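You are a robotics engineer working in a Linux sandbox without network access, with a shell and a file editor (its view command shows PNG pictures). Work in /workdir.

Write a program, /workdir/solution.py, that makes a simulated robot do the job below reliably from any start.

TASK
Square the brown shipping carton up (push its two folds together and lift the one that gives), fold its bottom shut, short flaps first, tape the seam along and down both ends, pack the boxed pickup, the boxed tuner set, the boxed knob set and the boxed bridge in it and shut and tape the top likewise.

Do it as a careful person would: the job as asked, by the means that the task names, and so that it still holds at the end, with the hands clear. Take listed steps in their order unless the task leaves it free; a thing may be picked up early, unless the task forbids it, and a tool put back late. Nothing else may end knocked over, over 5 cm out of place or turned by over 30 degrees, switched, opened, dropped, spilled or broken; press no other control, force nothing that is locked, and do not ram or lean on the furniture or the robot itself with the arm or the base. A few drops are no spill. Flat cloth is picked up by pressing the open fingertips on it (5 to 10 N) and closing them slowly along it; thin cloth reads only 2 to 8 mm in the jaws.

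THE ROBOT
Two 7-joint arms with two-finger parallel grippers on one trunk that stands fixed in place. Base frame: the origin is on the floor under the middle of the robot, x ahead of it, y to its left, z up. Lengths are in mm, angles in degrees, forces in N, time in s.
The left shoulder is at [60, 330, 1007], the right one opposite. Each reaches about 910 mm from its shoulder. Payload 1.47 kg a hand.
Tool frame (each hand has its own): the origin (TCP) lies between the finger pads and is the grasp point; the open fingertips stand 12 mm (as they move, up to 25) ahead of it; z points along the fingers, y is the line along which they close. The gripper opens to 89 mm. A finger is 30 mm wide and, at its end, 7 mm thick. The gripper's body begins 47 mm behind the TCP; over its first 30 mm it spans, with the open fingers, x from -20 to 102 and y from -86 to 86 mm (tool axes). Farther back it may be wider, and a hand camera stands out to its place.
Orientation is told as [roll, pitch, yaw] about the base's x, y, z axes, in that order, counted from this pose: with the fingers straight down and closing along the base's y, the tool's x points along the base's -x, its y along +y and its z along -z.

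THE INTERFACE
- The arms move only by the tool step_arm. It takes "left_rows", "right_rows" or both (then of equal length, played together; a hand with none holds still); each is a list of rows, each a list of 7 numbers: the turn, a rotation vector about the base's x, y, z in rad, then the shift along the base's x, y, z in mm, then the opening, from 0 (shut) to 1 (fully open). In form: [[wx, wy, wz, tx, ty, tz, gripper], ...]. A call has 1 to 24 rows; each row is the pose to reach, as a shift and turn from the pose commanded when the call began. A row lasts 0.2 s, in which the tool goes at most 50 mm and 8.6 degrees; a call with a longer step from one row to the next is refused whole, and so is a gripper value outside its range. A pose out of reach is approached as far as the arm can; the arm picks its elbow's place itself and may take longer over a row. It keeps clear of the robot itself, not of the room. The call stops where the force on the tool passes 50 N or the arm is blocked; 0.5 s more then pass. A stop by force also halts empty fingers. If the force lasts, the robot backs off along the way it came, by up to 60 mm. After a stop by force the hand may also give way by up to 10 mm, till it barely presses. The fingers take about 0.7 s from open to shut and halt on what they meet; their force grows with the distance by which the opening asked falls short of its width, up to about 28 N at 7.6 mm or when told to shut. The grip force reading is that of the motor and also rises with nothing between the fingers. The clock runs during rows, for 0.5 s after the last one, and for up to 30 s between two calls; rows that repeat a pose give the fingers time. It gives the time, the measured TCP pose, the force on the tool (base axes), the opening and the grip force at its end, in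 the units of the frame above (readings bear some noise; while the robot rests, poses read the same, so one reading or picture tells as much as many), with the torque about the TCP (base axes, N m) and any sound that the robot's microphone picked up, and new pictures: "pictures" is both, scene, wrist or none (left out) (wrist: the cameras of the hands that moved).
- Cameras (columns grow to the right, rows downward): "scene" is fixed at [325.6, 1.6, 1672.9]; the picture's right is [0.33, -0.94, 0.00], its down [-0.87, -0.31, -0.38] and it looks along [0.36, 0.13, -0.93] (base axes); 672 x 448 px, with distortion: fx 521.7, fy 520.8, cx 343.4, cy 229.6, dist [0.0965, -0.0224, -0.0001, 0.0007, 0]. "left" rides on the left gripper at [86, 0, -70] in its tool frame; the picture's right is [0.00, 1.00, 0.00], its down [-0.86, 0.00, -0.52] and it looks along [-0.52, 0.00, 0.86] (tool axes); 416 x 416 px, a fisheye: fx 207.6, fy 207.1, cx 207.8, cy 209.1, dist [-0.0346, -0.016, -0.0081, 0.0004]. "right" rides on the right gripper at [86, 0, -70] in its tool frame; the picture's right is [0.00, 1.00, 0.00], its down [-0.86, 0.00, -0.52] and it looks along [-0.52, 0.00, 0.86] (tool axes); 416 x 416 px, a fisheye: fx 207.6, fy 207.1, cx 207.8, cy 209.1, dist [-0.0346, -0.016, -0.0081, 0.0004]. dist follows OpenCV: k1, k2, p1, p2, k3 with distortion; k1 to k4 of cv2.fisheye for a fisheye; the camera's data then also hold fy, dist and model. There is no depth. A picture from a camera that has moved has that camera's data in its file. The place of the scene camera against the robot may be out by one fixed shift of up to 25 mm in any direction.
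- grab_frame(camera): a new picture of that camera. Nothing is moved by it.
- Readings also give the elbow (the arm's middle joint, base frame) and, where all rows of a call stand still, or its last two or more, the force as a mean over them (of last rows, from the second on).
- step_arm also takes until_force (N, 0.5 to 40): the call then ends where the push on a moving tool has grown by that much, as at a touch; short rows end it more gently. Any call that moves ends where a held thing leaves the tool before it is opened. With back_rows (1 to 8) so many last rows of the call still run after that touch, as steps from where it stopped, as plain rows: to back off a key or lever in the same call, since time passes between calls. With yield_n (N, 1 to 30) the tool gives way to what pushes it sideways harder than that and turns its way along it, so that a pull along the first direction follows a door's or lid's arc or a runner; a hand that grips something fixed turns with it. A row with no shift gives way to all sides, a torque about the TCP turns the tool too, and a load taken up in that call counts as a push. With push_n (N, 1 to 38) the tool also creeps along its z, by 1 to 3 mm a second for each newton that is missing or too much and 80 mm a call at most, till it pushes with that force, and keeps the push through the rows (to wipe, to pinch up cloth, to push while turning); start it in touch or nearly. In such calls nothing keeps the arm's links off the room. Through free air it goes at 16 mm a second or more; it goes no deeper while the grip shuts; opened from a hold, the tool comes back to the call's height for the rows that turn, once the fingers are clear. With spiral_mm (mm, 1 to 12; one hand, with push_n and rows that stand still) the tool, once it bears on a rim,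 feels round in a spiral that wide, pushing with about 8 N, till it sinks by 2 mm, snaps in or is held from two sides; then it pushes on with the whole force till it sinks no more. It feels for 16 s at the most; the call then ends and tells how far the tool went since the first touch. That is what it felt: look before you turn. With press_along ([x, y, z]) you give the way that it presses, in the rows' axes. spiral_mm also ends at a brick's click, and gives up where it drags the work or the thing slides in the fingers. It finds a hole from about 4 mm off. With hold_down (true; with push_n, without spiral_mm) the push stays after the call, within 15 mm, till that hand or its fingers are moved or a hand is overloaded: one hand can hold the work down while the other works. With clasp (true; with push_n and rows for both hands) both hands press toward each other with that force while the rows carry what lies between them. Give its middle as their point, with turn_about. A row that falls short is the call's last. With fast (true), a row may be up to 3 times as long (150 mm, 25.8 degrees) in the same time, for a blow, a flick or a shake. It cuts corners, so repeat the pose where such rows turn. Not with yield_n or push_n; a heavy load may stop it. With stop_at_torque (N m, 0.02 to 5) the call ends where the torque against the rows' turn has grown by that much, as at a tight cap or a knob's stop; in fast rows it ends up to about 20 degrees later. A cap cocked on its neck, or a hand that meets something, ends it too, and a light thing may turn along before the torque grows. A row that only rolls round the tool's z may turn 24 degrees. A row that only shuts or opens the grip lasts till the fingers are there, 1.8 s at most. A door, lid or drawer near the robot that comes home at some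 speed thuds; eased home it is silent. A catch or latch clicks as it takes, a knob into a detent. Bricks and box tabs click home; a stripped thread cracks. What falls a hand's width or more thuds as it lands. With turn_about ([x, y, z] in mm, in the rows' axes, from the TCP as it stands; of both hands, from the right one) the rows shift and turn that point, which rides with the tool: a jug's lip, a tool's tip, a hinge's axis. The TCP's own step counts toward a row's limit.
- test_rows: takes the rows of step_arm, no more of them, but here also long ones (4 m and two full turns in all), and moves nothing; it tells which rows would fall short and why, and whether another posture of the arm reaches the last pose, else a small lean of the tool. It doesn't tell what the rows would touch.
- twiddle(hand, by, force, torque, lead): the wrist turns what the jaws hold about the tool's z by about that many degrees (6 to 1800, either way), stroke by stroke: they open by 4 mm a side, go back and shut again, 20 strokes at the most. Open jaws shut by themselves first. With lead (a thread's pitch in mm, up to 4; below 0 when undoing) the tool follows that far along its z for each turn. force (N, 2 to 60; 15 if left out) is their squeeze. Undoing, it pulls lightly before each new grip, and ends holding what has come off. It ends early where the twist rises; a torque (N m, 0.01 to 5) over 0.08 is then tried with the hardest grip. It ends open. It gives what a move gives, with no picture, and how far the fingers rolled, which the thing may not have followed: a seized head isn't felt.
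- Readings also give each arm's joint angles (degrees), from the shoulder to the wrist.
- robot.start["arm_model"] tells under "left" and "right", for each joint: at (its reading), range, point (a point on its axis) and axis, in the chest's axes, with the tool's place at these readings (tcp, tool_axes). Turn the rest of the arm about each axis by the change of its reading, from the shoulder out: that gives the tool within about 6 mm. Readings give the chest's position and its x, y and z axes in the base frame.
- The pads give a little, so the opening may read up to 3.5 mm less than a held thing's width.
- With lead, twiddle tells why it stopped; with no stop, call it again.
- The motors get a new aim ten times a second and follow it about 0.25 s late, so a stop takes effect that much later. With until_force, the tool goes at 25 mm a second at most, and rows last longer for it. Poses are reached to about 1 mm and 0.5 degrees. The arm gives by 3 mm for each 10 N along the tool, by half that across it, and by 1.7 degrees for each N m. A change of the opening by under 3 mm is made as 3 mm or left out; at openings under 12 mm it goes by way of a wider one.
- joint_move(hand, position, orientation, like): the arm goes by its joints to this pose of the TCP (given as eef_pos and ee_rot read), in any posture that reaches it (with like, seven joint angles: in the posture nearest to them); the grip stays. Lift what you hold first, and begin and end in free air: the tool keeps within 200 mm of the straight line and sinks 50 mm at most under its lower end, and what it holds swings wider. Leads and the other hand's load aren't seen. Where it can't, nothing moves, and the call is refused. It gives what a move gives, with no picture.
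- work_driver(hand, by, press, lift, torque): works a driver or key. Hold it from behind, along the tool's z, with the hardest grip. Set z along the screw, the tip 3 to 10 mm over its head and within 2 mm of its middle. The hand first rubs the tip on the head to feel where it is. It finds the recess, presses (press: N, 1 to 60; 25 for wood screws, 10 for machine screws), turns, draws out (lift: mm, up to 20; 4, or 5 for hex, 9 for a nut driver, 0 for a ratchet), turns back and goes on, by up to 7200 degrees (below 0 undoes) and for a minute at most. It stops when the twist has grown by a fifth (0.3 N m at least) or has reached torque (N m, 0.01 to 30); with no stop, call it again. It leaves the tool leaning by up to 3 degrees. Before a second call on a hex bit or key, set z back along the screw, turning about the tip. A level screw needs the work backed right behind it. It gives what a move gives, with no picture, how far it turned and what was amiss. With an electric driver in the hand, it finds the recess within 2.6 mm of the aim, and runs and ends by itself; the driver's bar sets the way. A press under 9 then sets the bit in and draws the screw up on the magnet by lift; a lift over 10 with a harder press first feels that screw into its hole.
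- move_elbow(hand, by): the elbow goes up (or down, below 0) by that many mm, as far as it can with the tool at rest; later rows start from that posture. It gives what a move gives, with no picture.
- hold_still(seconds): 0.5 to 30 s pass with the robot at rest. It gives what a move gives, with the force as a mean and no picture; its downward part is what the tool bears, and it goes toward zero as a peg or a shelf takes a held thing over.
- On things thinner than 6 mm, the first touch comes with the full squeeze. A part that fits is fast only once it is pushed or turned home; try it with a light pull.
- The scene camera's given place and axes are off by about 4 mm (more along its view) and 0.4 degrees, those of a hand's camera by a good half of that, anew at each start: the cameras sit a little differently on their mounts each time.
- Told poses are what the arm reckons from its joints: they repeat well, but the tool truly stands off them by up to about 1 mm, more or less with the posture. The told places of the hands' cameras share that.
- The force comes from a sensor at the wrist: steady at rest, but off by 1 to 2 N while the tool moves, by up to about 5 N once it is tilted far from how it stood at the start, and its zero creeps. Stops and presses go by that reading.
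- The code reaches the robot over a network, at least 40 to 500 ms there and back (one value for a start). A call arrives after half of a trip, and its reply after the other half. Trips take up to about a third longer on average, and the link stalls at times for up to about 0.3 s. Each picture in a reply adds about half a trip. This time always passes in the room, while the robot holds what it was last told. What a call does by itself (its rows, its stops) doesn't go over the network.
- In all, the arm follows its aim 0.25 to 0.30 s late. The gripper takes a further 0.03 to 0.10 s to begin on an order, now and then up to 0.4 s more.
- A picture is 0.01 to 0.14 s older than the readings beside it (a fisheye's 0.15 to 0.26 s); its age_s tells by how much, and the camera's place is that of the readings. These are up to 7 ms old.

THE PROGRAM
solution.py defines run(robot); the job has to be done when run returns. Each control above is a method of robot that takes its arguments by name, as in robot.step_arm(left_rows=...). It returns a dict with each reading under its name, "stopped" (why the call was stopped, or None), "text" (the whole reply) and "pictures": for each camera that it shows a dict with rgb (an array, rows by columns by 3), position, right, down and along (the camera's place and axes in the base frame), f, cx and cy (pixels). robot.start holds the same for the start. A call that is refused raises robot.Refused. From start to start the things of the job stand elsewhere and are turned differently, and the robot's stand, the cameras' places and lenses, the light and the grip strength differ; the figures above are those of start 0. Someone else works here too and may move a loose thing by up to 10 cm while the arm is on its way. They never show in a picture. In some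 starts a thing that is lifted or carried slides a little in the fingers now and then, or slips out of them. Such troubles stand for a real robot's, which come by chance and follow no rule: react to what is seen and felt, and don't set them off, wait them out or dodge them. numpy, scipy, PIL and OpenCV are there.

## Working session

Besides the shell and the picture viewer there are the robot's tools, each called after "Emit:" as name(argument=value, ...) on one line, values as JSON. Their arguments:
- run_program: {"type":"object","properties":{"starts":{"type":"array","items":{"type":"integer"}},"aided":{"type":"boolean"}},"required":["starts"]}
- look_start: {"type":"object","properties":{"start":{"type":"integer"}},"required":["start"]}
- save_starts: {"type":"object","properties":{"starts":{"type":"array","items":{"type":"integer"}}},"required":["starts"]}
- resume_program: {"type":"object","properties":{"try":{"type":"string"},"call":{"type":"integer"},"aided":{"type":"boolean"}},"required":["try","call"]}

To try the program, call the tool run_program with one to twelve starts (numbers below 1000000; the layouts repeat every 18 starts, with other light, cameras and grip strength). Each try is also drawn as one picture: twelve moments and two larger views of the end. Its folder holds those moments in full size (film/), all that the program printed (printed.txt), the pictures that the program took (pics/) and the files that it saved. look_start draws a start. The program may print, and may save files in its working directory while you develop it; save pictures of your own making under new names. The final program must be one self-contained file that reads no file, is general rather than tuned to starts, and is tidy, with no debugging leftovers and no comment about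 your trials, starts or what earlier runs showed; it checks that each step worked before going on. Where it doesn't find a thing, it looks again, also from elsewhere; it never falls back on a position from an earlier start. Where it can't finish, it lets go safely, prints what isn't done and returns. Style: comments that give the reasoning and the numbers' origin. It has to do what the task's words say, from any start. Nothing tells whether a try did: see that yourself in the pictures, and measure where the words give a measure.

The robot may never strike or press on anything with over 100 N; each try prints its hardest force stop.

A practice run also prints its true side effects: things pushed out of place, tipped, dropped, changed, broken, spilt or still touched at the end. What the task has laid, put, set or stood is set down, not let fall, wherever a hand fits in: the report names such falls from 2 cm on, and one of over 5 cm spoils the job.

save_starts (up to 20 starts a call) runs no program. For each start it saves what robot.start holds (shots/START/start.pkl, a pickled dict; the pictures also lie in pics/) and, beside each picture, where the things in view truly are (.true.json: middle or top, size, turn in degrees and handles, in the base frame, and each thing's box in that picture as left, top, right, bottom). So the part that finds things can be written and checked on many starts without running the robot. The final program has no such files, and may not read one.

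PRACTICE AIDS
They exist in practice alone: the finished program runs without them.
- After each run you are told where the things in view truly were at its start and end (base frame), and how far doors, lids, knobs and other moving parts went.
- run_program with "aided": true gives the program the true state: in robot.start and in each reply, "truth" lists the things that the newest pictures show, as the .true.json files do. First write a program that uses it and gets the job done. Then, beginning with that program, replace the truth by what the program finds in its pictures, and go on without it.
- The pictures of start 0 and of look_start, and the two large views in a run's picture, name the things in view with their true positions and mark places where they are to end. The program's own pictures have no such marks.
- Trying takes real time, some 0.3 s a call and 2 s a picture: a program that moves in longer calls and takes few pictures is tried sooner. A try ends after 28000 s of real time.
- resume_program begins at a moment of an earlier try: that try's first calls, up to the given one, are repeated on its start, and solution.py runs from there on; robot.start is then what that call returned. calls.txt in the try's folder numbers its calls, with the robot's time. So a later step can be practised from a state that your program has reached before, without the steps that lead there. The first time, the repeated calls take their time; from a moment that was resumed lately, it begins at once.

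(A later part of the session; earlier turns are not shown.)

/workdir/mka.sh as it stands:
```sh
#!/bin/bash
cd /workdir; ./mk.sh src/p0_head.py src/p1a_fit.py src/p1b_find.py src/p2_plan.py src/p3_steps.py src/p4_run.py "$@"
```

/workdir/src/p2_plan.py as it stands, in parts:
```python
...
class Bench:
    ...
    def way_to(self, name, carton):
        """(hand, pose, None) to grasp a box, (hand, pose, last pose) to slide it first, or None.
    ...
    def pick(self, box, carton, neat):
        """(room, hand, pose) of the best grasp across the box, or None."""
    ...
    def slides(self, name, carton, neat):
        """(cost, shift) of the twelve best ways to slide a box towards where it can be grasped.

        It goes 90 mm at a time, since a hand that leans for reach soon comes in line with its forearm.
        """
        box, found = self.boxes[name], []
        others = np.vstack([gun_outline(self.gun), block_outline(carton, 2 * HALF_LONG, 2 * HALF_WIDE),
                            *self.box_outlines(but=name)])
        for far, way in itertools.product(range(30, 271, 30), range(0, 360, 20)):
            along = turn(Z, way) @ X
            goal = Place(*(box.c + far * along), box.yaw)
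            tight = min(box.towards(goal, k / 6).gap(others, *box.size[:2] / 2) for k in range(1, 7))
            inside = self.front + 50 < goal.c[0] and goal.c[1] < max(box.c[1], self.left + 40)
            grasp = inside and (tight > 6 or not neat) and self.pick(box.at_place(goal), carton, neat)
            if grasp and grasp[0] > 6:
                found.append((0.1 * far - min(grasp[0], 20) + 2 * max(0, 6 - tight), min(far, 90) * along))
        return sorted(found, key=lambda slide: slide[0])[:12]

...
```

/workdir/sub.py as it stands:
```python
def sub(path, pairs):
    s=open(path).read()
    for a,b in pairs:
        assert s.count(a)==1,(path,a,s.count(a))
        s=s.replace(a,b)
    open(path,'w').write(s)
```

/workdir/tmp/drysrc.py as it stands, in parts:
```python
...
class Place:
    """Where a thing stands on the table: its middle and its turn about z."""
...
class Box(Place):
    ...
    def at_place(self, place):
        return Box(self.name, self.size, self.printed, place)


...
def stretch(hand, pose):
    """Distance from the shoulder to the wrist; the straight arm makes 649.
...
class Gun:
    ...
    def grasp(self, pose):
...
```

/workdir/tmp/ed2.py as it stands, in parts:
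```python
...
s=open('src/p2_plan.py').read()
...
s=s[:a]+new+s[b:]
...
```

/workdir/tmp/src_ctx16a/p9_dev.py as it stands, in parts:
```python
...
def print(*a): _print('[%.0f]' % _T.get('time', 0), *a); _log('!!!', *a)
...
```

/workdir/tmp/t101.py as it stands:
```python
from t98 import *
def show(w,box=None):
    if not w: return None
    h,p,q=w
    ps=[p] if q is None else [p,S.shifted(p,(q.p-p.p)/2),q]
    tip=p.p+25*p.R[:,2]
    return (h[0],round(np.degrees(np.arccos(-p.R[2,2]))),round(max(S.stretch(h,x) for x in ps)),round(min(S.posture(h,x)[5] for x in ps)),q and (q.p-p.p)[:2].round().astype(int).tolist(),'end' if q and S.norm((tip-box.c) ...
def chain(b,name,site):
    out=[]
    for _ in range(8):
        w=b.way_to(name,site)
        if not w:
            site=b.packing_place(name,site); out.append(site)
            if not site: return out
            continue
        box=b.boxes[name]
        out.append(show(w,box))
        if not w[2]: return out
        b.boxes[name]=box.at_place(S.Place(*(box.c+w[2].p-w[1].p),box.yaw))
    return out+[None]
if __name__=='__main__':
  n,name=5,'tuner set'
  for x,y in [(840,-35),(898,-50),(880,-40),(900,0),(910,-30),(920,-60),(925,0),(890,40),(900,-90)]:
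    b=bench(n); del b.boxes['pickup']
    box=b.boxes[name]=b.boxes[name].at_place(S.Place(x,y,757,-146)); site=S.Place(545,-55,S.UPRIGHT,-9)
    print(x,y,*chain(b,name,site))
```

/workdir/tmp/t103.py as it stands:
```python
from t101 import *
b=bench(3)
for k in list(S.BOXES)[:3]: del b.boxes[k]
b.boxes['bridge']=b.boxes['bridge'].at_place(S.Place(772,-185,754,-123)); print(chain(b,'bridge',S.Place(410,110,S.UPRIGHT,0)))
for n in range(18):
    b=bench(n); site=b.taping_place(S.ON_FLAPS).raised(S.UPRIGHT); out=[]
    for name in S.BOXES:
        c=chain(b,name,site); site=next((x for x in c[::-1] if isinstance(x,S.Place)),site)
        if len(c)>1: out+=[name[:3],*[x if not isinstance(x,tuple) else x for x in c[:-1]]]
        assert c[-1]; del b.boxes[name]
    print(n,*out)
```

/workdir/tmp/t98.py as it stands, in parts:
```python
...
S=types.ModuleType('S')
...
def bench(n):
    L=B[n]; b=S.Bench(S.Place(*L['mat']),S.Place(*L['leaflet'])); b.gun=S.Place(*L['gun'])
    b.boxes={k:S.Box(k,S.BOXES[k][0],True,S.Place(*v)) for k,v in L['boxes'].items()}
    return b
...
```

Emit:
run_program(starts=[432,437,439,440,448,449], aided=true)

```text
start 432: the program ran to its end; ended at 743 s after 398 calls; force stops 0; side effects: none; picture: runs/072_start432/film.png
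truly, at the start (base frame, mm): boxed pickup middle [758.0, 323.0, 758.0], turned 79.0 degrees; brown shipping carton inside top [570.0, 120.0, 818.0], turned -90.0 degrees; boxed tuner set middle [822.0, 186.0, 757.0], turned -99.0 degrees; boxed knob set middle [638.0, 279.0, 755.0], turned 81.0 degrees; boxed bridge middle [824.0, -74.0, 754.0], turned 12.0 degrees; brown shipping carton back bottom flap middle [526.0, -30.0, 751.0], turned to 0.0 degrees (shut 90.0, open 0.0); brown shipping carton back wall middle [615.0, -30.0, 751.0], turned to 178.0 degrees (shut 90.0, open 0.0); red tape gun middle [614.0, -232.0, 769.0], turned 0.0 degrees; brown shipping carton front bottom flap middle [526.0, 120.0, 742.0], turned to 0.0 degrees (shut 90.0, open 0.0); brown shipping carton back top flap middle [704.0, -30.0, 751.0], turned to 0.0 degrees (shut 90.0, open 0.0); brown shipping carton left bottom flap middle [530.0, 150.0, 748.0], turned to 0.0 degrees (shut 90.0, open 0.0); brown shipping carton left wall middle [615.0, 150.0, 748.0], turned to 2.0 degrees (shut 90.0, open 0.0); brown shipping carton front top flap middle [704.0, 120.0, 742.0], turned to 0.0 degrees (shut 90.0, open 0.0); wound copper coil middle [705.0, 500.0, 746.0], turned -90.0 degrees; brown shipping carton left top flap middle [700.0, 150.0, 748.0], turned to 0.0 degrees (shut 90.0, open 0.0)
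truly, at the end (base frame, mm): brown shipping carton middle [556.0, 133.0, 792.0], turned -6.0 degrees; brown shipping carton right top flap middle [619.0, 48.0, 839.0], turned to 89.9 degrees (shut 90.0, open 0.0); brown shipping carton back top flap middle [550.0, 18.0, 843.0], turned to 90.1 degrees (shut 90.0, open 0.0); brown shipping carton right wall middle [657.0, 45.0, 792.0], turned to 87.8 degrees (shut 90.0, open 0.0); brown shipping carton left top flap middle [483.0, 65.0, 839.0], turned to 89.9 degrees (shut 90.0, open 0.0); brown shipping carton left wall middle [445.0, 68.0, 792.0], turned to 87.8 degrees (shut 90.0, open 0.0); brown shipping carton front top flap middle [552.0, 95.0, 843.0], turned to 90.2 degrees (shut 90.0, open 0.0); brown shipping carton back wall middle [545.0, -20.0, 792.0], turned to 92.2 degrees (shut 90.0, open 0.0); red tape gun middle [613.0, -232.0, 769.0], turned 1.0 degrees; carton leaflet middle [1004.0, 30.0, 873.0], turned -90.0 degrees
truly, parts that move: brown shipping carton back bottom flap turns from 90 (shut) to 0 (open) degrees: 0 at the start, -0.2 to 90.3 on the way, 90 at the end; brown shipping carton back wall turns from 90 (shut) to 0 (open) degrees: 178 at the start, 45 to 178 on the way, 92.2 at the end; brown shipping carton front bottom flap turns from 90 (shut) to 0 (open) degrees: 0 at the start, 0 to 90.3 on the way, 90 at the end; brown shipping carton back top flap turns from 90 (shut) to 0 (open) degrees: 0 at the start, -0.7 to 90.2 on the way, 90.1 at the end; brown shipping carton left bottom flap turns from 90 (shut) to 0 (open) degrees: 0 at the start, 0 to 122.8 on the way, 89.7 at the end; brown shipping carton left wall turns from 90 (shut) to 0 (open) degrees: 2 at the start, 2 to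 135 on the way, 87.8 at the end; brown shipping carton front top flap turns from 90 (shut) to 0 (open) degrees: 0 at the start, -0.5 to 90.2 on the way, 90.2 at the end; brown shipping carton left top flap turns from 90 (shut) to 0 (open) degrees: 0 at the start, 0 to 108.1 on the way, 89.9 at the end

start 437: the program ran to its end; ended at 787 s after 410 calls; force stops 0; side effects: none; picture: runs/072_start437/film.png
truly, at the start (base frame, mm): boxed pickup middle [675.0, 104.0, 758.0], turned 0.0 degrees; brown shipping carton inside top [528.0, -73.0, 818.0], turned -86.0 degrees; boxed tuner set middle [840.0, -34.0, 757.0], turned -145.0 degrees; boxed knob set middle [818.0, -161.0, 755.0], turned -90.0 degrees; boxed bridge middle [804.0, -281.0, 754.0], turned -61.0 degrees; brown shipping carton back bottom flap middle [495.0, -225.0, 751.0], turned to 0.0 degrees (shut 90.0, open 0.0); brown shipping carton back wall middle [584.0, -219.0, 751.0], turned to 178.0 degrees (shut 90.0, open 0.0); brown shipping carton front bottom flap middle [484.0, -76.0, 742.0], turned to 0.0 degrees (shut 90.0, open 0.0); brown shipping carton back top flap middle [672.0, -212.0, 751.0], turned to 0.0 degrees (shut 90.0, open 0.0); brown shipping carton left bottom flap middle [486.0, -45.0, 748.0], turned to 0.0 degrees (shut 90.0, open 0.0); brown shipping carton left wall middle [570.0, -39.0, 748.0], turned to 2.0 degrees (shut 90.0, open 0.0); red tape gun middle [659.0, -426.0, 769.0], turned -3.0 degrees; brown shipping carton front top flap middle [661.0, -63.0, 742.0], turned to 0.0 degrees (shut 90.0, open 0.0); brown shipping carton left top flap middle [655.0, -33.0, 748.0], turned to 0.0 degrees (shut 90.0, open 0.0); wound copper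 coil middle [705.0, 300.0, 746.0], turned -90.0 degrees
truly, at the end (base frame, mm): brown shipping carton middle [566.0, 32.0, 792.0], turned -12.0 degrees; brown shipping carton right top flap middle [619.0, -60.0, 839.0], turned to 89.8 degrees (shut 90.0, open 0.0); brown shipping carton back top flap middle [546.0, -82.0, 843.0], turned to 90.0 degrees (shut 90.0, open 0.0); brown shipping carton left top flap middle [485.0, -28.0, 839.0], turned to 89.7 degrees (shut 90.0, open 0.0); brown shipping carton right wall middle [656.0, -67.0, 792.0], turned to 88.1 degrees (shut 90.0, open 0.0); brown shipping carton left wall middle [448.0, -21.0, 792.0], turned to 88.1 degrees (shut 90.0, open 0.0); brown shipping carton front top flap middle [558.0, -6.0, 843.0], turned to 90.1 degrees (shut 90.0, open 0.0); brown shipping carton back wall middle [538.0, -119.0, 792.0], turned to 91.9 degrees (shut 90.0, open 0.0); red tape gun middle [660.0, -430.0, 769.0], turned 0.0 degrees; carton leaflet middle [1042.0, -206.0, 873.0], turned -98.0 degrees
truly, parts that move: brown shipping carton back bottom flap turns from 90 (shut) to 0 (open) degrees: 0 at the start, -0.4 to 90.3 on the way, 90 at the end; brown shipping carton back wall turns from 90 (shut) to 0 (open) degrees: 178 at the start, 45 to 178 on the way, 91.9 at the end; brown shipping carton front bottom flap turns from 90 (shut) to 0 (open) degrees: 0 at the start, -1.5 to 90.3 on the way, 90 at the end; brown shipping carton back top flap turns from 90 (shut) to 0 (open) degrees: 0 at the start, -1.4 to 90.1 on the way, 90 at the end; brown shipping carton left bottom flap turns from 90 (shut) to 0 (open) degrees: 0 at the start, 0 to 123.5 on the way, 89.7 at the end; brown shipping carton left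 wall turns from 90 (shut) to 0 (open) degrees: 2 at the start, 2 to 135 on the way, 88.1 at the end; brown shipping carton front top flap turns from 90 (shut) to 0 (open) degrees: 0 at the start, -1.2 to 90.1 on the way, 90.1 at the end; brown shipping carton left top flap turns from 90 (shut) to 0 (open) degrees: 0 at the start, 0 to 108.5 on the way, 89.7 at the end

start 439: the program ran to its end; ended at 877 s after 415 calls; force stops 0; side effects: none; picture: runs/072_start439/film.png
truly, at the start (base frame, mm): boxed pickup middle [728.0, 149.0, 758.0], turned 144.0 degrees; brown shipping carton inside top [545.0, -64.0, 818.0], turned -119.0 degrees; boxed tuner set middle [787.0, -5.0, 757.0], turned 30.0 degrees; boxed knob set middle [779.0, -137.0, 755.0], turned 73.0 degrees; boxed bridge middle [783.0, -263.0, 754.0], turned 0.0 degrees; brown shipping carton back bottom flap middle [434.0, -174.0, 751.0], turned to 0.0 degrees (shut 90.0, open 0.0); brown shipping carton back wall middle [512.0, -217.0, 751.0], turned to 178.0 degrees (shut 90.0, open 0.0); brown shipping carton left bottom flap middle [524.0, -18.0, 748.0], turned to 0.0 degrees (shut 90.0, open 0.0); brown shipping carton back top flap middle [589.0, -260.0, 751.0], turned to 0.0 degrees (shut 90.0, open 0.0); brown shipping carton front bottom flap middle [506.0, -42.0, 742.0], turned to 0.0 degrees (shut 90.0, open 0.0); brown shipping carton left wall middle [599.0, -59.0, 748.0], turned to 2.0 degrees (shut 90.0, open 0.0); brown shipping carton front top flap middle [662.0, -128.0, 742.0], turned to 0.0 degrees (shut 90.0, open 0.0); wound copper coil middle [655.0, 350.0, 746.0], turned -90.0 degrees; brown shipping carton left top flap middle [673.0,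 -100.0, 748.0], turned to 0.0 degrees (shut 90.0, open 0.0); red tape gun middle [665.0, -390.0, 769.0], turned 5.0 degrees; flat ceramic magnet middle [705.0, 350.0, 743.0], turned -90.0 degrees
truly, at the end (base frame, mm): brown shipping carton middle [509.0, 115.0, 792.0], turned -7.0 degrees; brown shipping carton right top flap middle [570.0, 30.0, 839.0], turned to 90.0 degrees (shut 90.0, open 0.0); brown shipping carton back top flap middle [499.0, 0.0, 843.0], turned to 90.2 degrees (shut 90.0, open 0.0); brown shipping carton right wall middle [608.0, 26.0, 792.0], turned to 88.5 degrees (shut 90.0, open 0.0); brown shipping carton left top flap middle [434.0, 47.0, 839.0], turned to 90.0 degrees (shut 90.0, open 0.0); brown shipping carton left wall middle [396.0, 50.0, 792.0], turned to 88.5 degrees (shut 90.0, open 0.0); brown shipping carton front top flap middle [504.0, 77.0, 843.0], turned to 90.3 degrees (shut 90.0, open 0.0); brown shipping carton back wall middle [495.0, -38.0, 792.0], turned to 91.5 degrees (shut 90.0, open 0.0); carton leaflet middle [972.0, -55.0, 873.0], turned -90.0 degrees; red tape gun middle [667.0, -392.0, 769.0], turned 7.0 degrees; wound copper coil middle [655.0, 350.0, 746.0], turned -90.0 degrees
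truly, parts that move: brown shipping carton back bottom flap turns from 90 (shut) to 0 (open) degrees: 0 at the start, -0.7 to 90.2 on the way, 90 at the end; brown shipping carton back wall turns from 90 (shut) to 0 (open) degrees: 178 at the start, 45 to 178 on the way, 91.5 at the end; brown shipping carton left bottom flap turns from 90 (shut) to 0 (open) degrees: 0 at the start, 0 to 123.4 on the way, 89.7 at the end; brown shipping carton back top flap turns from 90 (shut) to 0 (open) degrees: 0 at the start, -1.4 to 90.3 on the way, 90.2 at the end; brown shipping carton front bottom flap turns from 90 (shut) to 0 (open) degrees: 0 at the start, -0.8 to 90.3 on the way, 90 at the end; brown shipping carton left wall turns from 90 (shut) to 0 (open) degrees: 2 at the start, 2 to 135 on the way, 88.5 at the end; brown shipping carton front top flap turns from 90 (shut) to 0 (open) degrees: 0 at the start, -1.2 to 90.3 on the way, 90.3 at the end; brown shipping carton left top flap turns from 90 (shut) to 0 (open) degrees: 0 at the start, 0 to 110.4 on the way, 90 at the end
[529] Trying to pack the knob set: the knob set is no longer where it was.

start 440: the program ran to its end; ended at 812 s after 390 calls; force stops 0; side effects: none; picture: runs/072_start440/film.png
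truly, at the start (base frame, mm): boxed pickup middle [607.0, 270.0, 758.0], turned 168.0 degrees; brown shipping carton inside top [520.0, 70.0, 818.0], turned -90.0 degrees; boxed tuner set middle [745.0, 176.0, 757.0], turned 96.0 degrees; boxed knob set middle [805.0, 0.0, 755.0], turned -123.0 degrees; boxed bridge middle [798.0, -123.0, 754.0], turned 63.0 degrees; red tape gun middle [563.0, -282.0, 769.0], turned 0.0 degrees; brown shipping carton back wall middle [565.0, -80.0, 751.0], turned to 178.0 degrees (shut 90.0, open 0.0); brown shipping carton back bottom flap middle [476.0, -80.0, 751.0], turned to 0.0 degrees (shut 90.0, open 0.0); brown shipping carton back top flap middle [654.0, -80.0, 751.0], turned to 0.0 degrees (shut 90.0, open 0.0); brown shipping carton left bottom flap middle [480.0, 100.0, 748.0], turned to 0.0 degrees (shut 90.0, open 0.0); brown shipping carton front bottom flap middle [476.0, 70.0, 742.0], turned to 0.0 degrees (shut 90.0, open 0.0); brown shipping carton left wall middle [565.0, 100.0, 748.0], turned to 2.0 degrees (shut 90.0, open 0.0); brown shipping carton front top flap middle [654.0, 70.0, 742.0], turned to 0.0 degrees (shut 90.0, open 0.0); brown shipping carton left top flap middle [650.0, 100.0, 748.0], turned to 0.0 degrees (shut 90.0, open 0.0)
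truly, at the end (base frame, mm): brown shipping carton middle [508.0, 112.0, 792.0], turned -6.0 degrees; brown shipping carton right top flap middle [571.0, 27.0, 839.0], turned to 90.0 degrees (shut 90.0, open 0.0); brown shipping carton back top flap middle [501.0, -3.0, 843.0], turned to 90.2 degrees (shut 90.0, open 0.0); brown shipping carton right wall middle [609.0, 25.0, 792.0], turned to 87.9 degrees (shut 90.0, open 0.0); brown shipping carton left top flap middle [434.0, 44.0, 839.0], turned to 90.0 degrees (shut 90.0, open 0.0); brown shipping carton left wall middle [396.0, 46.0, 792.0], turned to 87.9 degrees (shut 90.0, open 0.0); brown shipping carton front top flap middle [504.0, 74.0, 843.0], turned to 90.3 degrees (shut 90.0, open 0.0); brown shipping carton back wall middle [497.0, -41.0, 792.0], turned to 92.1 degrees (shut 90.0, open 0.0); red tape gun middle [559.0, -282.0, 769.0], turned 1.0 degrees; carton leaflet middle [954.0, -20.0, 873.0], turned -90.0 degrees
truly, parts that move: brown shipping carton back wall turns from 90 (shut) to 0 (open) degrees: 178 at the start, 45 to 178 on the way, 92.1 at the end; brown shipping carton back bottom flap turns from 90 (shut) to 0 (open) degrees: 0 at the start, 0 to 90.3 on the way, 90 at the end; brown shipping carton back top flap turns from 90 (shut) to 0 (open) degrees: 0 at the start, -1 to 90.3 on the way, 90.2 at the end; brown shipping carton left bottom flap turns from 90 (shut) to 0 (open) degrees: 0 at the start, 0 to 124.2 on the way, 89.7 at the end; brown shipping carton front bottom flap turns from 90 (shut) to 0 (open) degrees: 0 at the start, 0 to 90.3 on the way, 90 at the end; brown shipping carton left wall turns from 90 (shut) to 0 (open) degrees: 2 at the start, 2 to 135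 on the way, 87.9 at the end; brown shipping carton front top flap turns from 90 (shut) to 0 (open) degrees: 0 at the start, -0.2 to 90.3 on the way, 90.3 at the end; brown shipping carton left top flap turns from 90 (shut) to 0 (open) degrees: 0 at the start, 0 to 109 on the way, 90 at the end

start 448: the program ran to its end; ended at 814 s after 398 calls; force stops 0; side effects: none; picture: runs/072_start448/film.png
truly, at the start (base frame, mm): boxed pickup middle [678.0, 92.0, 758.0], turned -100.0 degrees; brown shipping carton inside top [590.0, -99.0, 818.0], turned -94.0 degrees; boxed tuner set middle [801.0, -31.0, 757.0], turned -91.0 degrees; boxed knob set middle [812.0, -165.0, 755.0], turned -103.0 degrees; boxed bridge middle [777.0, -304.0, 754.0], turned -92.0 degrees; brown shipping carton back bottom flap middle [535.0, -246.0, 751.0], turned to 0.0 degrees (shut 90.0, open 0.0); brown shipping carton back wall middle [624.0, -252.0, 751.0], turned to 178.0 degrees (shut 90.0, open 0.0); brown shipping carton front bottom flap middle [546.0, -96.0, 742.0], turned to 0.0 degrees (shut 90.0, open 0.0); brown shipping carton left bottom flap middle [552.0, -67.0, 748.0], turned to 0.0 degrees (shut 90.0, open 0.0); brown shipping carton left wall middle [636.0, -72.0, 748.0], turned to 2.0 degrees (shut 90.0, open 0.0); brown shipping carton back top flap middle [713.0, -258.0, 751.0], turned to 0.0 degrees (shut 90.0, open 0.0); red tape gun middle [662.0, -428.0, 769.0], turned -1.0 degrees; brown shipping carton front top flap middle [723.0, -109.0, 742.0], turned to 0.0 degrees (shut 90.0, open 0.0); brown shipping carton left top flap middle [721.0, -78.0, 748.0], turned to 0.0 degrees (shut 90.0, open 0.0); wound copper coil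 middle [705.0, 300.0, 746.0], turned -90.0 degrees
truly, at the end (base frame, mm): brown shipping carton middle [561.0, 23.0, 792.0], turned -6.0 degrees; brown shipping carton right top flap middle [623.0, -62.0, 839.0], turned to 90.0 degrees (shut 90.0, open 0.0); brown shipping carton back top flap middle [554.0, -92.0, 843.0], turned to 90.2 degrees (shut 90.0, open 0.0); brown shipping carton right wall middle [661.0, -65.0, 792.0], turned to 87.8 degrees (shut 90.0, open 0.0); brown shipping carton left top flap middle [487.0, -44.0, 839.0], turned to 90.0 degrees (shut 90.0, open 0.0); brown shipping carton left wall middle [449.0, -41.0, 792.0], turned to 87.8 degrees (shut 90.0, open 0.0); brown shipping carton front top flap middle [557.0, -15.0, 843.0], turned to 90.3 degrees (shut 90.0, open 0.0); brown shipping carton back wall middle [549.0, -130.0, 792.0], turned to 92.2 degrees (shut 90.0, open 0.0); carton leaflet middle [957.0, -85.0, 873.0], turned -89.0 degrees; red tape gun middle [662.0, -430.0, 769.0], turned 1.0 degrees
truly, parts that move: brown shipping carton back bottom flap turns from 90 (shut) to 0 (open) degrees: 0 at the start, -0.8 to 90.3 on the way, 90 at the end; brown shipping carton back wall turns from 90 (shut) to 0 (open) degrees: 178 at the start, 45 to 178 on the way, 92.2 at the end; brown shipping carton front bottom flap turns from 90 (shut) to 0 (open) degrees: 0 at the start, -0.6 to 90.3 on the way, 90 at the end; brown shipping carton left bottom flap turns from 90 (shut) to 0 (open) degrees: 0 at the start, 0 to 122.7 on the way, 89.7 at the end; brown shipping carton left wall turns from 90 (shut) to 0 (open) degrees: 2 at the start, 2 to 135 on the way, 87.8 at the end; brown shipping carton back top flap turns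 from 90 (shut) to 0 (open) degrees: 0 at the start, -1.5 to 90.3 on the way, 90.2 at the end; brown shipping carton front top flap turns from 90 (shut) to 0 (open) degrees: 0 at the start, -1.5 to 90.3 on the way, 90.3 at the end; brown shipping carton left top flap turns from 90 (shut) to 0 (open) degrees: 0 at the start, 0 to 109.2 on the way, 90 at the end
[390] Trying to pack the tuner set: the tuner set is no longer where it was.

start 449: the program ran to its end; ended at 688 s after 408 calls; force stops 0; side effects: none; picture: runs/072_start449/film.png
truly, at the start (base frame, mm): boxed pickup middle [654.0, 246.0, 758.0], turned -99.0 degrees; brown shipping carton inside top [552.0, 77.0, 818.0], turned -107.0 degrees; boxed tuner set middle [807.0, 145.0, 757.0], turned -100.0 degrees; boxed knob set middle [790.0, 12.0, 755.0], turned 32.0 degrees; boxed bridge middle [810.0, -154.0, 754.0], turned 130.0 degrees; brown shipping carton left bottom flap middle [523.0, 118.0, 748.0], turned to 0.0 degrees (shut 90.0, open 0.0); brown shipping carton back bottom flap middle [465.0, -53.0, 751.0], turned to 0.0 degrees (shut 90.0, open 0.0); brown shipping carton front bottom flap middle [510.0, 91.0, 742.0], turned to 0.0 degrees (shut 90.0, open 0.0); brown shipping carton back wall middle [550.0, -79.0, 751.0], turned to 178.0 degrees (shut 90.0, open 0.0); brown shipping carton left wall middle [604.0, 93.0, 748.0], turned to 2.0 degrees (shut 90.0, open 0.0); brown shipping carton back top flap middle [635.0, -105.0, 751.0], turned to 0.0 degrees (shut 90.0, open 0.0); red tape gun middle [607.0, -288.0, 769.0], turned -1.0 degrees; brown shipping carton left top flap middle [685.0, 68.0, 748.0], turned to 0.0 degrees (shut 90.0, open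 0.0); brown shipping carton front top flap middle [680.0, 38.0, 742.0], turned to 0.0 degrees (shut 90.0, open 0.0)
truly, at the end (base frame, mm): brown shipping carton middle [563.0, 103.0, 792.0], turned -7.0 degrees; brown shipping carton right top flap middle [624.0, 17.0, 839.0], turned to 89.8 degrees (shut 90.0, open 0.0); brown shipping carton back top flap middle [554.0, -12.0, 843.0], turned to 90.0 degrees (shut 90.0, open 0.0); brown shipping carton right wall middle [662.0, 14.0, 792.0], turned to 88.0 degrees (shut 90.0, open 0.0); brown shipping carton left top flap middle [488.0, 36.0, 839.0], turned to 89.8 degrees (shut 90.0, open 0.0); brown shipping carton left wall middle [450.0, 39.0, 792.0], turned to 88.0 degrees (shut 90.0, open 0.0); brown shipping carton front top flap middle [558.0, 65.0, 843.0], turned to 90.1 degrees (shut 90.0, open 0.0); brown shipping carton back wall middle [549.0, -50.0, 792.0], turned to 92.0 degrees (shut 90.0, open 0.0); red tape gun middle [606.0, -287.0, 769.0], turned 0.0 degrees; carton leaflet middle [1049.0, 59.0, 873.0], turned -90.0 degrees
truly, parts that move: brown shipping carton left bottom flap turns from 90 (shut) to 0 (open) degrees: 0 at the start, 0 to 122.8 on the way, 89.7 at the end; brown shipping carton back bottom flap turns from 90 (shut) to 0 (open) degrees: 0 at the start, -0.2 to 90.3 on the way, 90 at the end; brown shipping carton front bottom flap turns from 90 (shut) to 0 (open) degrees: 0 at the start, 0 to 90.3 on the way, 90 at the end; brown shipping carton back wall turns from 90 (shut) to 0 (open) degrees: 178 at the start, 45 to 178 on the way, 92 at the end; brown shipping carton left wall turns from 90 (shut) to 0 (open) degrees: 2 at the start, 2 to 135 on the way, 88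 at the end; brown shipping carton back top flap turns from 90 (shut) to 0 (open) degrees: 0 at the start, -0.9 to 90 on the way, 90 at the end; brown shipping carton left top flap turns from 90 (shut) to 0 (open) degrees: 0 at the start, 0 to 108.3 on the way, 89.8 at the end; brown shipping carton front top flap turns from 90 (shut) to 0 (open) degrees: 0 at the start, 0 to 90.1 on the way, 90.1 at the end
```

```bash
cd /workdir; for d in runs/072_*; do echo $d; grep -E "== pack|fetch.spot|packed [a-z]" $d/dev.txt | sed -E 's/_ach.pack.//' | cut -c1-130; grep -E "slide_box" $d/moves.txt | awk '{print $2}' | sort | uniq -c | tr '\n' ' '; echo; done; grep -h "slide_box:16[23][0-9]" runs/072_*/moves.txt | awk -F'q ' '{print $2}' | awk '{print $6}' | sort -n | head -5
```

```text
runs/072_start432
== pack the pickup 305.0
   packed pickup [0.82, 0.62] ('-3.5 +2.1 -0.3', 765.0, 0)
== pack the tuner set 352.8
372 fetch.spot box tuner set (759, 245) turned -101 [0.8, 0.56, 0.48] err -0.1 +2.6 -1.2 t0.4
   packed tuner set [0.7, 0.62] ('+1.5 +1.8 -1.0', 764.0, 0)
== pack the knob set 411.0
   packed knob set [0.71, 0.63] ('+0.7 +2.6 +1.3', 796.0, 0)
== pack the bridge 461.3
490 fetch.spot box bridge (744, -102) turned 12 [0.75, 0.47, 0.44] err +1.6 +0.5 +0.0 t0.3
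506 fetch.spot box bridge (717, -101) turned 13 [0.76, 0.6, 0.47] err +2.4 +1.7 +0.8 t0.4
522 fetch.spot box bridge (725, -126) turned 18 [0.73, 0.54] err +3.2 +0.7 +1.5 t0.3
537 fetch.spot box bridge (703, -107) turned 14 [0.77, 0.62, 0.48] err +1.8 +0.7 +0.7 t0.3
   packed bridge [0.76, 0.59] ('+1.8 +0.5 -0.4', 797.0, 0)
      5 slide_box:1631       8 slide_box:1632       5 slide_box:1633       5 slide_box:1634 
runs/072_start437
== pack the pickup 309.4
   packed pickup [0.83, 0.65] ('+2.8 -0.4 -0.6', 765.0, 0)
== pack the tuner set 349.6
375 fetch.spot box tuner set (798, 39) turned -145 [0.77, 0.51, 0.5] err -0.4 +1.4 -0.1 t0.4
399 fetch.spot box tuner set (756, 112) turned -150 [0.81, 0.56, 0.49] err -1.5 +2.9 -1.0 t0.4
414 fetch.spot box tuner set (755, 134) turned -154 [0.8, 0.61, 0.54] err -2.6 +3.7 +0.2 t0.4
430 fetch.spot box tuner set (752, 162) turned -156 [0.79, 0.53, 0.5] err -3.0 +2.1 +0.0 t0.4
   packed tuner set [0.75, 0.65] ('+3.7 +2.5 -0.5', 764.0, 0)
== pack the knob set 471.7
502 fetch.spot box knob set (744, -190) turned -91 [0.79, 0.55, 0.54] err -1.7 +1.5 -0.8 t0.3
   packed knob set [0.7, 0.62] ('+1.2 +1.5 -0.5', 796.0, 0)
== pack the bridge 548.7
571 fetch.spot box bridge (762, -246) turned -63 [0.76, 0.47, 0.43] err +1.5 +1.9 -0.5 t0.2
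   packed bridge [0.76, 0.59] ('-2.7 +0.4 +0.1', 797.0, 0)
      6 slide_box:1631      10 slide_box:1632       6 slide_box:1633       6 slide_box:1634 
runs/072_start439
== pack the pickup 337.6
   packed pickup [0.79, 0.62] ('-1.0 +0.2 -0.3', 765.0, 0)
== pack the tuner set 386.7
416 fetch.spot box tuner set (722, -58) turned 30 [0.79, 0.51, 0.44] err +0.7 +0.5 -0.4 t0.4
435 fetch.spot box tuner set (697, -66) turned 30 [0.8, 0.52, 0.48] err -0.4 +2.0 -0.4 t0.4
   packed tuner set [0.71, 0.63] ('+0.5 +1.4 -0.5', 764.0, 0)
== pack the knob set 479.9
503 fetch.spot box knob set (757, -136) turned 72 [0.75, 0.58, 0.29] err +1.9 +1.8 -0.5 t0.3
519 fetch.spot box knob set (741, -107) turned 72 [0.75, 0.38, 0.31] err +1.6 +1.2 -0.5 t0.3
562 fetch.spot box knob set (755, -157) turned 71 [0.75, 0.5, 0.31] err +2.2 +1.5 -0.9 t0.3
   packed knob set [0.78, 0.63] ('-0.1 -0.8 -1.2', 796.0, 0)
== pack the bridge 611.5
636 fetch.spot box bridge (741, -222) turned 0 [0.75, 0.44, 0.43] err +0.2 +3.3 +0.4 t0.3
   packed bridge [0.78, 0.59] ('-0.4 +1.6 -0.4', 797.0, 0)
      6 slide_box:1631       9 slide_box:1632       6 slide_box:1633       6 slide_box:1634 
runs/072_start440
== pack the pickup 327.7
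   packed pickup [0.82, 0.62] ('-2.4 +0.8 +0.2', 765.0, 0)
== pack the tuner set 372.0
   packed tuner set [0.71, 0.63] ('+3.3 +2.5 -0.2', 764.0, 0)
== pack the knob set 422.3
454 fetch.spot box knob set (764, 77) turned -125 [0.75, 0.5, 0.5] err -3.4 +0.0 -2.2 t0.3
480 fetch.spot box knob set (736, 128) turned -124 [0.76, 0.45, 0.33] err -0.9 +1.8 +0.2 t0.3
   packed knob set [0.71, 0.63] ('+1.0 +1.1 -0.6', 796.0, 0)
== pack the bridge 520.8
552 fetch.spot box bridge (751, -106) turned 53 [0.76, 0.5, 0.45] err +2.5 +1.1 -0.9 t0.4
568 fetch.spot box bridge (738, -82) turned 51 [0.75, 0.5, 0.46] err +2.9 +0.1 -1.6 t0.3
   packed bridge [0.79, 0.61] ('-1.7 -1.3 +0.2', 797.0, 0)
      4 slide_box:1631       7 slide_box:1632       4 slide_box:1633       4 slide_box:1634 
runs/072_start448
== pack the pickup 324.4
   packed pickup [0.8, 0.62] ('-2.9 +0.7 +0.6', 765.0, 0)
== pack the tuner set 379.8
426 fetch.spot box tuner set (752, 104) turned -92 [0.78, 0.6, 0.56] err +2.9 +1.8 -0.9 t0.4
444 fetch.spot box tuner set (737, 129) turned -92 [0.75, 0.58, 0.48] err +1.1 +1.3 -1.3 t0.4
   packed tuner set [0.78, 0.62] ('-1.5 -0.2 +0.1', 764.0, 0)
== pack the knob set 492.7
523 fetch.spot box knob set (758, -185) turned -103 [0.78, 0.39, 0.32] err -2.6 -1.1 +1.2 t0.3
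   packed knob set [0.73, 0.63] ('+1.0 +1.7 -0.2', 796.0, 0)
== pack the bridge 571.0
594 fetch.spot box bridge (765, -279) turned -93 [0.79, 0.58, 0.46] err -2.6 +1.1 -0.6 t0.3
   packed bridge [0.78, 0.6] ('-0.5 +1.6 +0.5', 797.0, 0)
      4 slide_box:1631       5 slide_box:1632       4 slide_box:1633       4 slide_box:1634 
runs/072_start449
== pack the pickup 278.8
   packed pickup [0.78, 0.63] ('+1.8 +0.6 -0.2', 765.0, 0)
== pack the tuner set 319.3
335 fetch.spot box tuner set (743, 201) turned -104 [0.81, 0.53, 0.37] err +0.3 +2.2 -1.3 t0.4
   packed tuner set [0.69, 0.63] ('+1.3 -0.8 -1.4', 764.0, 0)
== pack the knob set 371.0
394 fetch.spot box knob set (777, 91) turned 25 [0.77, 0.51, 0.49] err +0.6 -0.1 -1.1 t0.3
411 fetch.spot box knob set (735, 160) turned 24 [0.75, 0.35, 0.3] err -1.9 +0.0 -1.5 t0.3
425 fetch.spot box knob set (751, 187) turned 26 [0.77, 0.46, 0.43] err +1.9 -0.1 +0.9 t0.3
   packed knob set [0.81, 0.64] ('-0.9 +0.7 -0.1', 796.0, 0)
== pack the bridge 457.4
484 fetch.spot box bridge (761, -173) turned 134 [0.72, 0.47, 0.45] err -0.6 +0.2 +0.1 t0.4
496 fetch.spot box bridge (741, -151) turned 135 [0.72, 0.46, 0.46] err -1.4 -1.0 +0.5 t0.4
   packed bridge [0.77, 0.57] ('-0.2 +0.1 -0.1', 797.0, 0)
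      6 slide_box:1631      12 slide_box:1632       6 slide_box:1633       6 slide_box:1634 
21
24
25
26
26
```

```bash
cd /workdir && grep -E "see carton|spot gun" runs/072_start432/dev.txt | sed -n 8,22p | cut -c1-110; cat > tmp/t105.py <<'EOF'
from t101 import *
b=bench(0)
for k in list(S.BOXES)[:3]: del b.boxes[k]
site=S.Place(548,56,S.UPRIGHT,-6); print(b.gun,b.leaflet)
for x,y,a in [(824,-74,12),(744,-102,12),(717,-101,13),(725,-126,18),(703,-107,14)]:
    box=b.boxes['bridge']=b.boxes['bridge'].at_place(S.Place(x,y,754,a))
    g=b.pick(box,site,True); print((x,y),'pick',g and (round(g[0],1),g[1],round(S.stretch(g[1],g[2]))),show(b.way_to('bridge',site),box))
    print('   ',[(round(c,1),s[:2].round().astype(int).tolist()) for c,s in b.slides('bridge',site,True)][:8])
EOF
./py tmp/t105.py
```

```text
168 _ach.tape.see carton  ((548, 64) turned -5, [90, 90]) [0.38] err -5.9 +1.0 -1.0 z866 tilt90 backB=88 front
175 _ach.tape.fetch_gun.approach.spot gun  (573, -249) turned 0 [0.76, 0.76] err +0.8 +0.2 +0.0 t0.4
177 _ach.tape.fetch_gun.approach.spot gun  (573, -249) turned 0 [0.77, 0.77] err +0.8 +0.2 +0.2 t0.4
257 _ach.tape.return_gun.spot gun  (572, -251) turned 1 [0.77, 0.76] err +2.1 +0.1 -0.3 t0.3
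263 _ach.taped.look.see carton  ((550, 66) turned -3, [90, 90]) [0.35, 0.33] err -3.4 -0.6 -0.4 z866 tilt90 ba
272 _ach.turn_over.look.see carton  ((549, 66) turned -3, [90, 90]) [0.35] err -3.7 -0.6 -0.5 z866 tilt90 back
305 _ach.upright.look.see carton  ((551, 59) turned -6, [0, 0]) [0.4] err +3.3 -0.3 +1.2 z792 tilt90 backB=90 
333 _ach.pack.stow.see carton  ((553, 57) turned -5, [0, 0]) [0.41] err +5.4 -2.2 +2.3 z792 tilt90 backB=90 fr
353 _ach.packed.see carton  ((549, 56) turned -5, [0, 0]) [0.41] err +5.7 -0.8 +0.7 z792 tilt90 backB=90 front
390 _ach.pack.stow.see carton  ((545, 55) turned -5, [0, 0]) [0.39] err +2.2 -1.3 +1.3 z792 tilt90 backB=90 fr
411 _ach.packed.see carton  ((550, 54) turned -5, [0, 0]) [0.4] err +2.2 -2.7 +0.6 z792 tilt90 backB=90 frontB
443 _ach.pack.stow.see carton  ((550, 55) turned -5, [0, 0]) [0.38] err +1.7 -1.2 +0.8 z792 tilt90 backB=90 fr
461 _ach.packed.see carton  ((550, 55) turned -6, [0, 0]) [0.4] err +2.2 -2.0 +0.3 z792 tilt90 backB=90 frontB
554 _ach.pack.stow.see carton  ((551, 57) turned -6, [0, 0]) [0.42] err +3.0 +0.0 +0.3 z792 tilt90 backB=90 fr
571 _ach.packed.see carton  ((551, 57) turned -6, [0, 0]) [0.41] err +2.7 +0.0 +0.4 z792 tilt90 backB=90 front
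(571, -249) turned 0 (913, 39) turned 0
(824, -74) pick None ('r', 20, 619, 25, [-85, -31], 'end')
    [(-8.0, [-90, 0]), (-8.0, [-85, -31]), (12.7, [-45, 78])]
(744, -102) pick None ('r', 10, 599, 43, [-30, 0], '')
    [(-17.0, [-30, 0]), (-17.0, [-28, -10]), (-17.0, [-23, -19]), (-11.0, [-60, 0]), (-10.1, [-46, 39]), (-1.7, [-56, 21]), (17.7, [-90, 0])]
(717, -101) pick None ('r', 5, 597, 53, [5, -30], '')
    [(-17.0, [-15, 26]), (-17.0, [-5, -30]), (-17.0, [5, -30]), (-14.3, [-30, 0]), (-10.3, [-23, 19]), (-7.4, [-15, -26]), (-7.2, [-28, 10]), (-6.8, [-28, -10])]
(725, -126) pick None ('r', 5, 597, 51, [-23, 19], '')
    [(-17.0, [-15, 26]), (-17.0, [-23, 19]), (-9.4, [-28, 10]), (-3.6, [-30, 52]), (1.2, [-90, 0])]
(703, -107) pick (19.7, 'right', 621) ('r', 0, 621, 63, None, '')
    [(-17.0, [15, -26]), (-12.8, [-5, 30]), (-7.3, [-28, 10]), (-6.6, [-30, 0]), (-5.0, [-85, -31]), (-3.4, [-15, 26]), (-0.4, [-85, -31]), (7.4, [-90, 0])]
```

```bash
cd /workdir && cat > tmp/ed4.py <<'EOF'
from sub import sub
sub('src/p2_plan.py',[
('''                found.append((0.1 * far - min(grasp[0], 20) + 2 * max(0, 6 - tight), min(far, 90) * along))
''','''                # A box lags behind the fingers by up to 8 mm, so the grasp should have reach to spare.
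                cost = 0.1 * far - min(grasp[0], 20) + 2 * max(0, 6 - tight) + max(0, stretch(*grasp[1:]) - 624)
                found.append((cost, min(far, 90) * along))
'''),
])
EOF
./py tmp/ed4.py; ./mka.sh src/p9_dev.py; ./py tmp/t105.py | grep pick; ./py tmp/t103.py
```

```text
built
(824, -74) pick None ('r', 20, 619, 25, [-85, -31], 'end')
(744, -102) pick None ('r', 10, 599, 43, [-28, -10], '')
(717, -101) pick None ('r', 5, 597, 51, [-5, -30], '')
(725, -126) pick None ('r', 5, 597, 51, [-23, 19], '')
(703, -107) pick (19.7, 'right', 621) ('r', 0, 621, 63, None, '')
[('r', 20, 547, 24, [-23, -19], 'end'), ('r', 0, 614, 61, None, '')]
0 tun ('l', 20, 612, 26, [-69, 58], '') bri ('r', 20, 622, 25, [-85, -31], 'end') ('r', 10, 597, 43, [-28, -10], '')
1 kno ('l', 10, 606, 47, [-5, 30], '')
2
3
4 tun ('r', 20, 602, 27, [-56, -21], '')
5 tun ('r', 30, 633, 31, [-45, 78], '') ('l', 20, 624, 29, [-45, 78], '') ('l', 10, 599, 45, [-15, 26], '') kno ('r', 15, 635, 34, [-85, -31], '') bri ('r', 15, 604, 36, [-46, 39], '')
6 pic ('l', 10, 600, 45, [-15, 26], '') tun ('r', 10, 606, 45, [-28, -10], '')
7 tun ('r', 20, 633, 28, [-69, -58], '') ('r', 5, 612, 52, [-23, -19], '') kno ('r', 15, 601, 37, [-46, 39], '') bri ('r', 10, 602, 42, [-46, 39], '')
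8 kno ('r', 30, 616, 27, [-45, 78], '') ('l', 15, 600, 35, [-30, 52], '') bri ('r', 20, 604, 27, [-60, 0], '')
9
10 tun ('l', 5, 634, 52, [-16, 89], '')
11 tun ('l', 20, 602, 28, [-46, 39], '') kno ('r', 15, 611, 37, [-16, -89], '')
12 tun ('l', 10, 612, 38, [-69, 58], '') bri ('r', 15, 606, 35, [-56, 21], '')
13
14 kno ('l', 15, 609, 36, [-30, 52], '')
15 kno ('r', 15, 603, 33, [-56, -21], '')
16 tun ('l', 25, 628, 23, [-45, 78], 'end') ('l', 10, 628, 42, [-45, 78], '') kno ('r', 20, 604, 27, [-56, -21], '') bri ('r', 10, 596, 44, [-23, 19], '')
17 tun ('l', 20, 604, 25, [-69, 58], '') kno ('l', 20, 635, 35, [-16, 89], '') ('l', 10, 631, 48, [-16, 89], '') ('l', 5, 617, 58, [5, 30], '') bri ('r', 20, 607, 27, [-56, -21], '')
```

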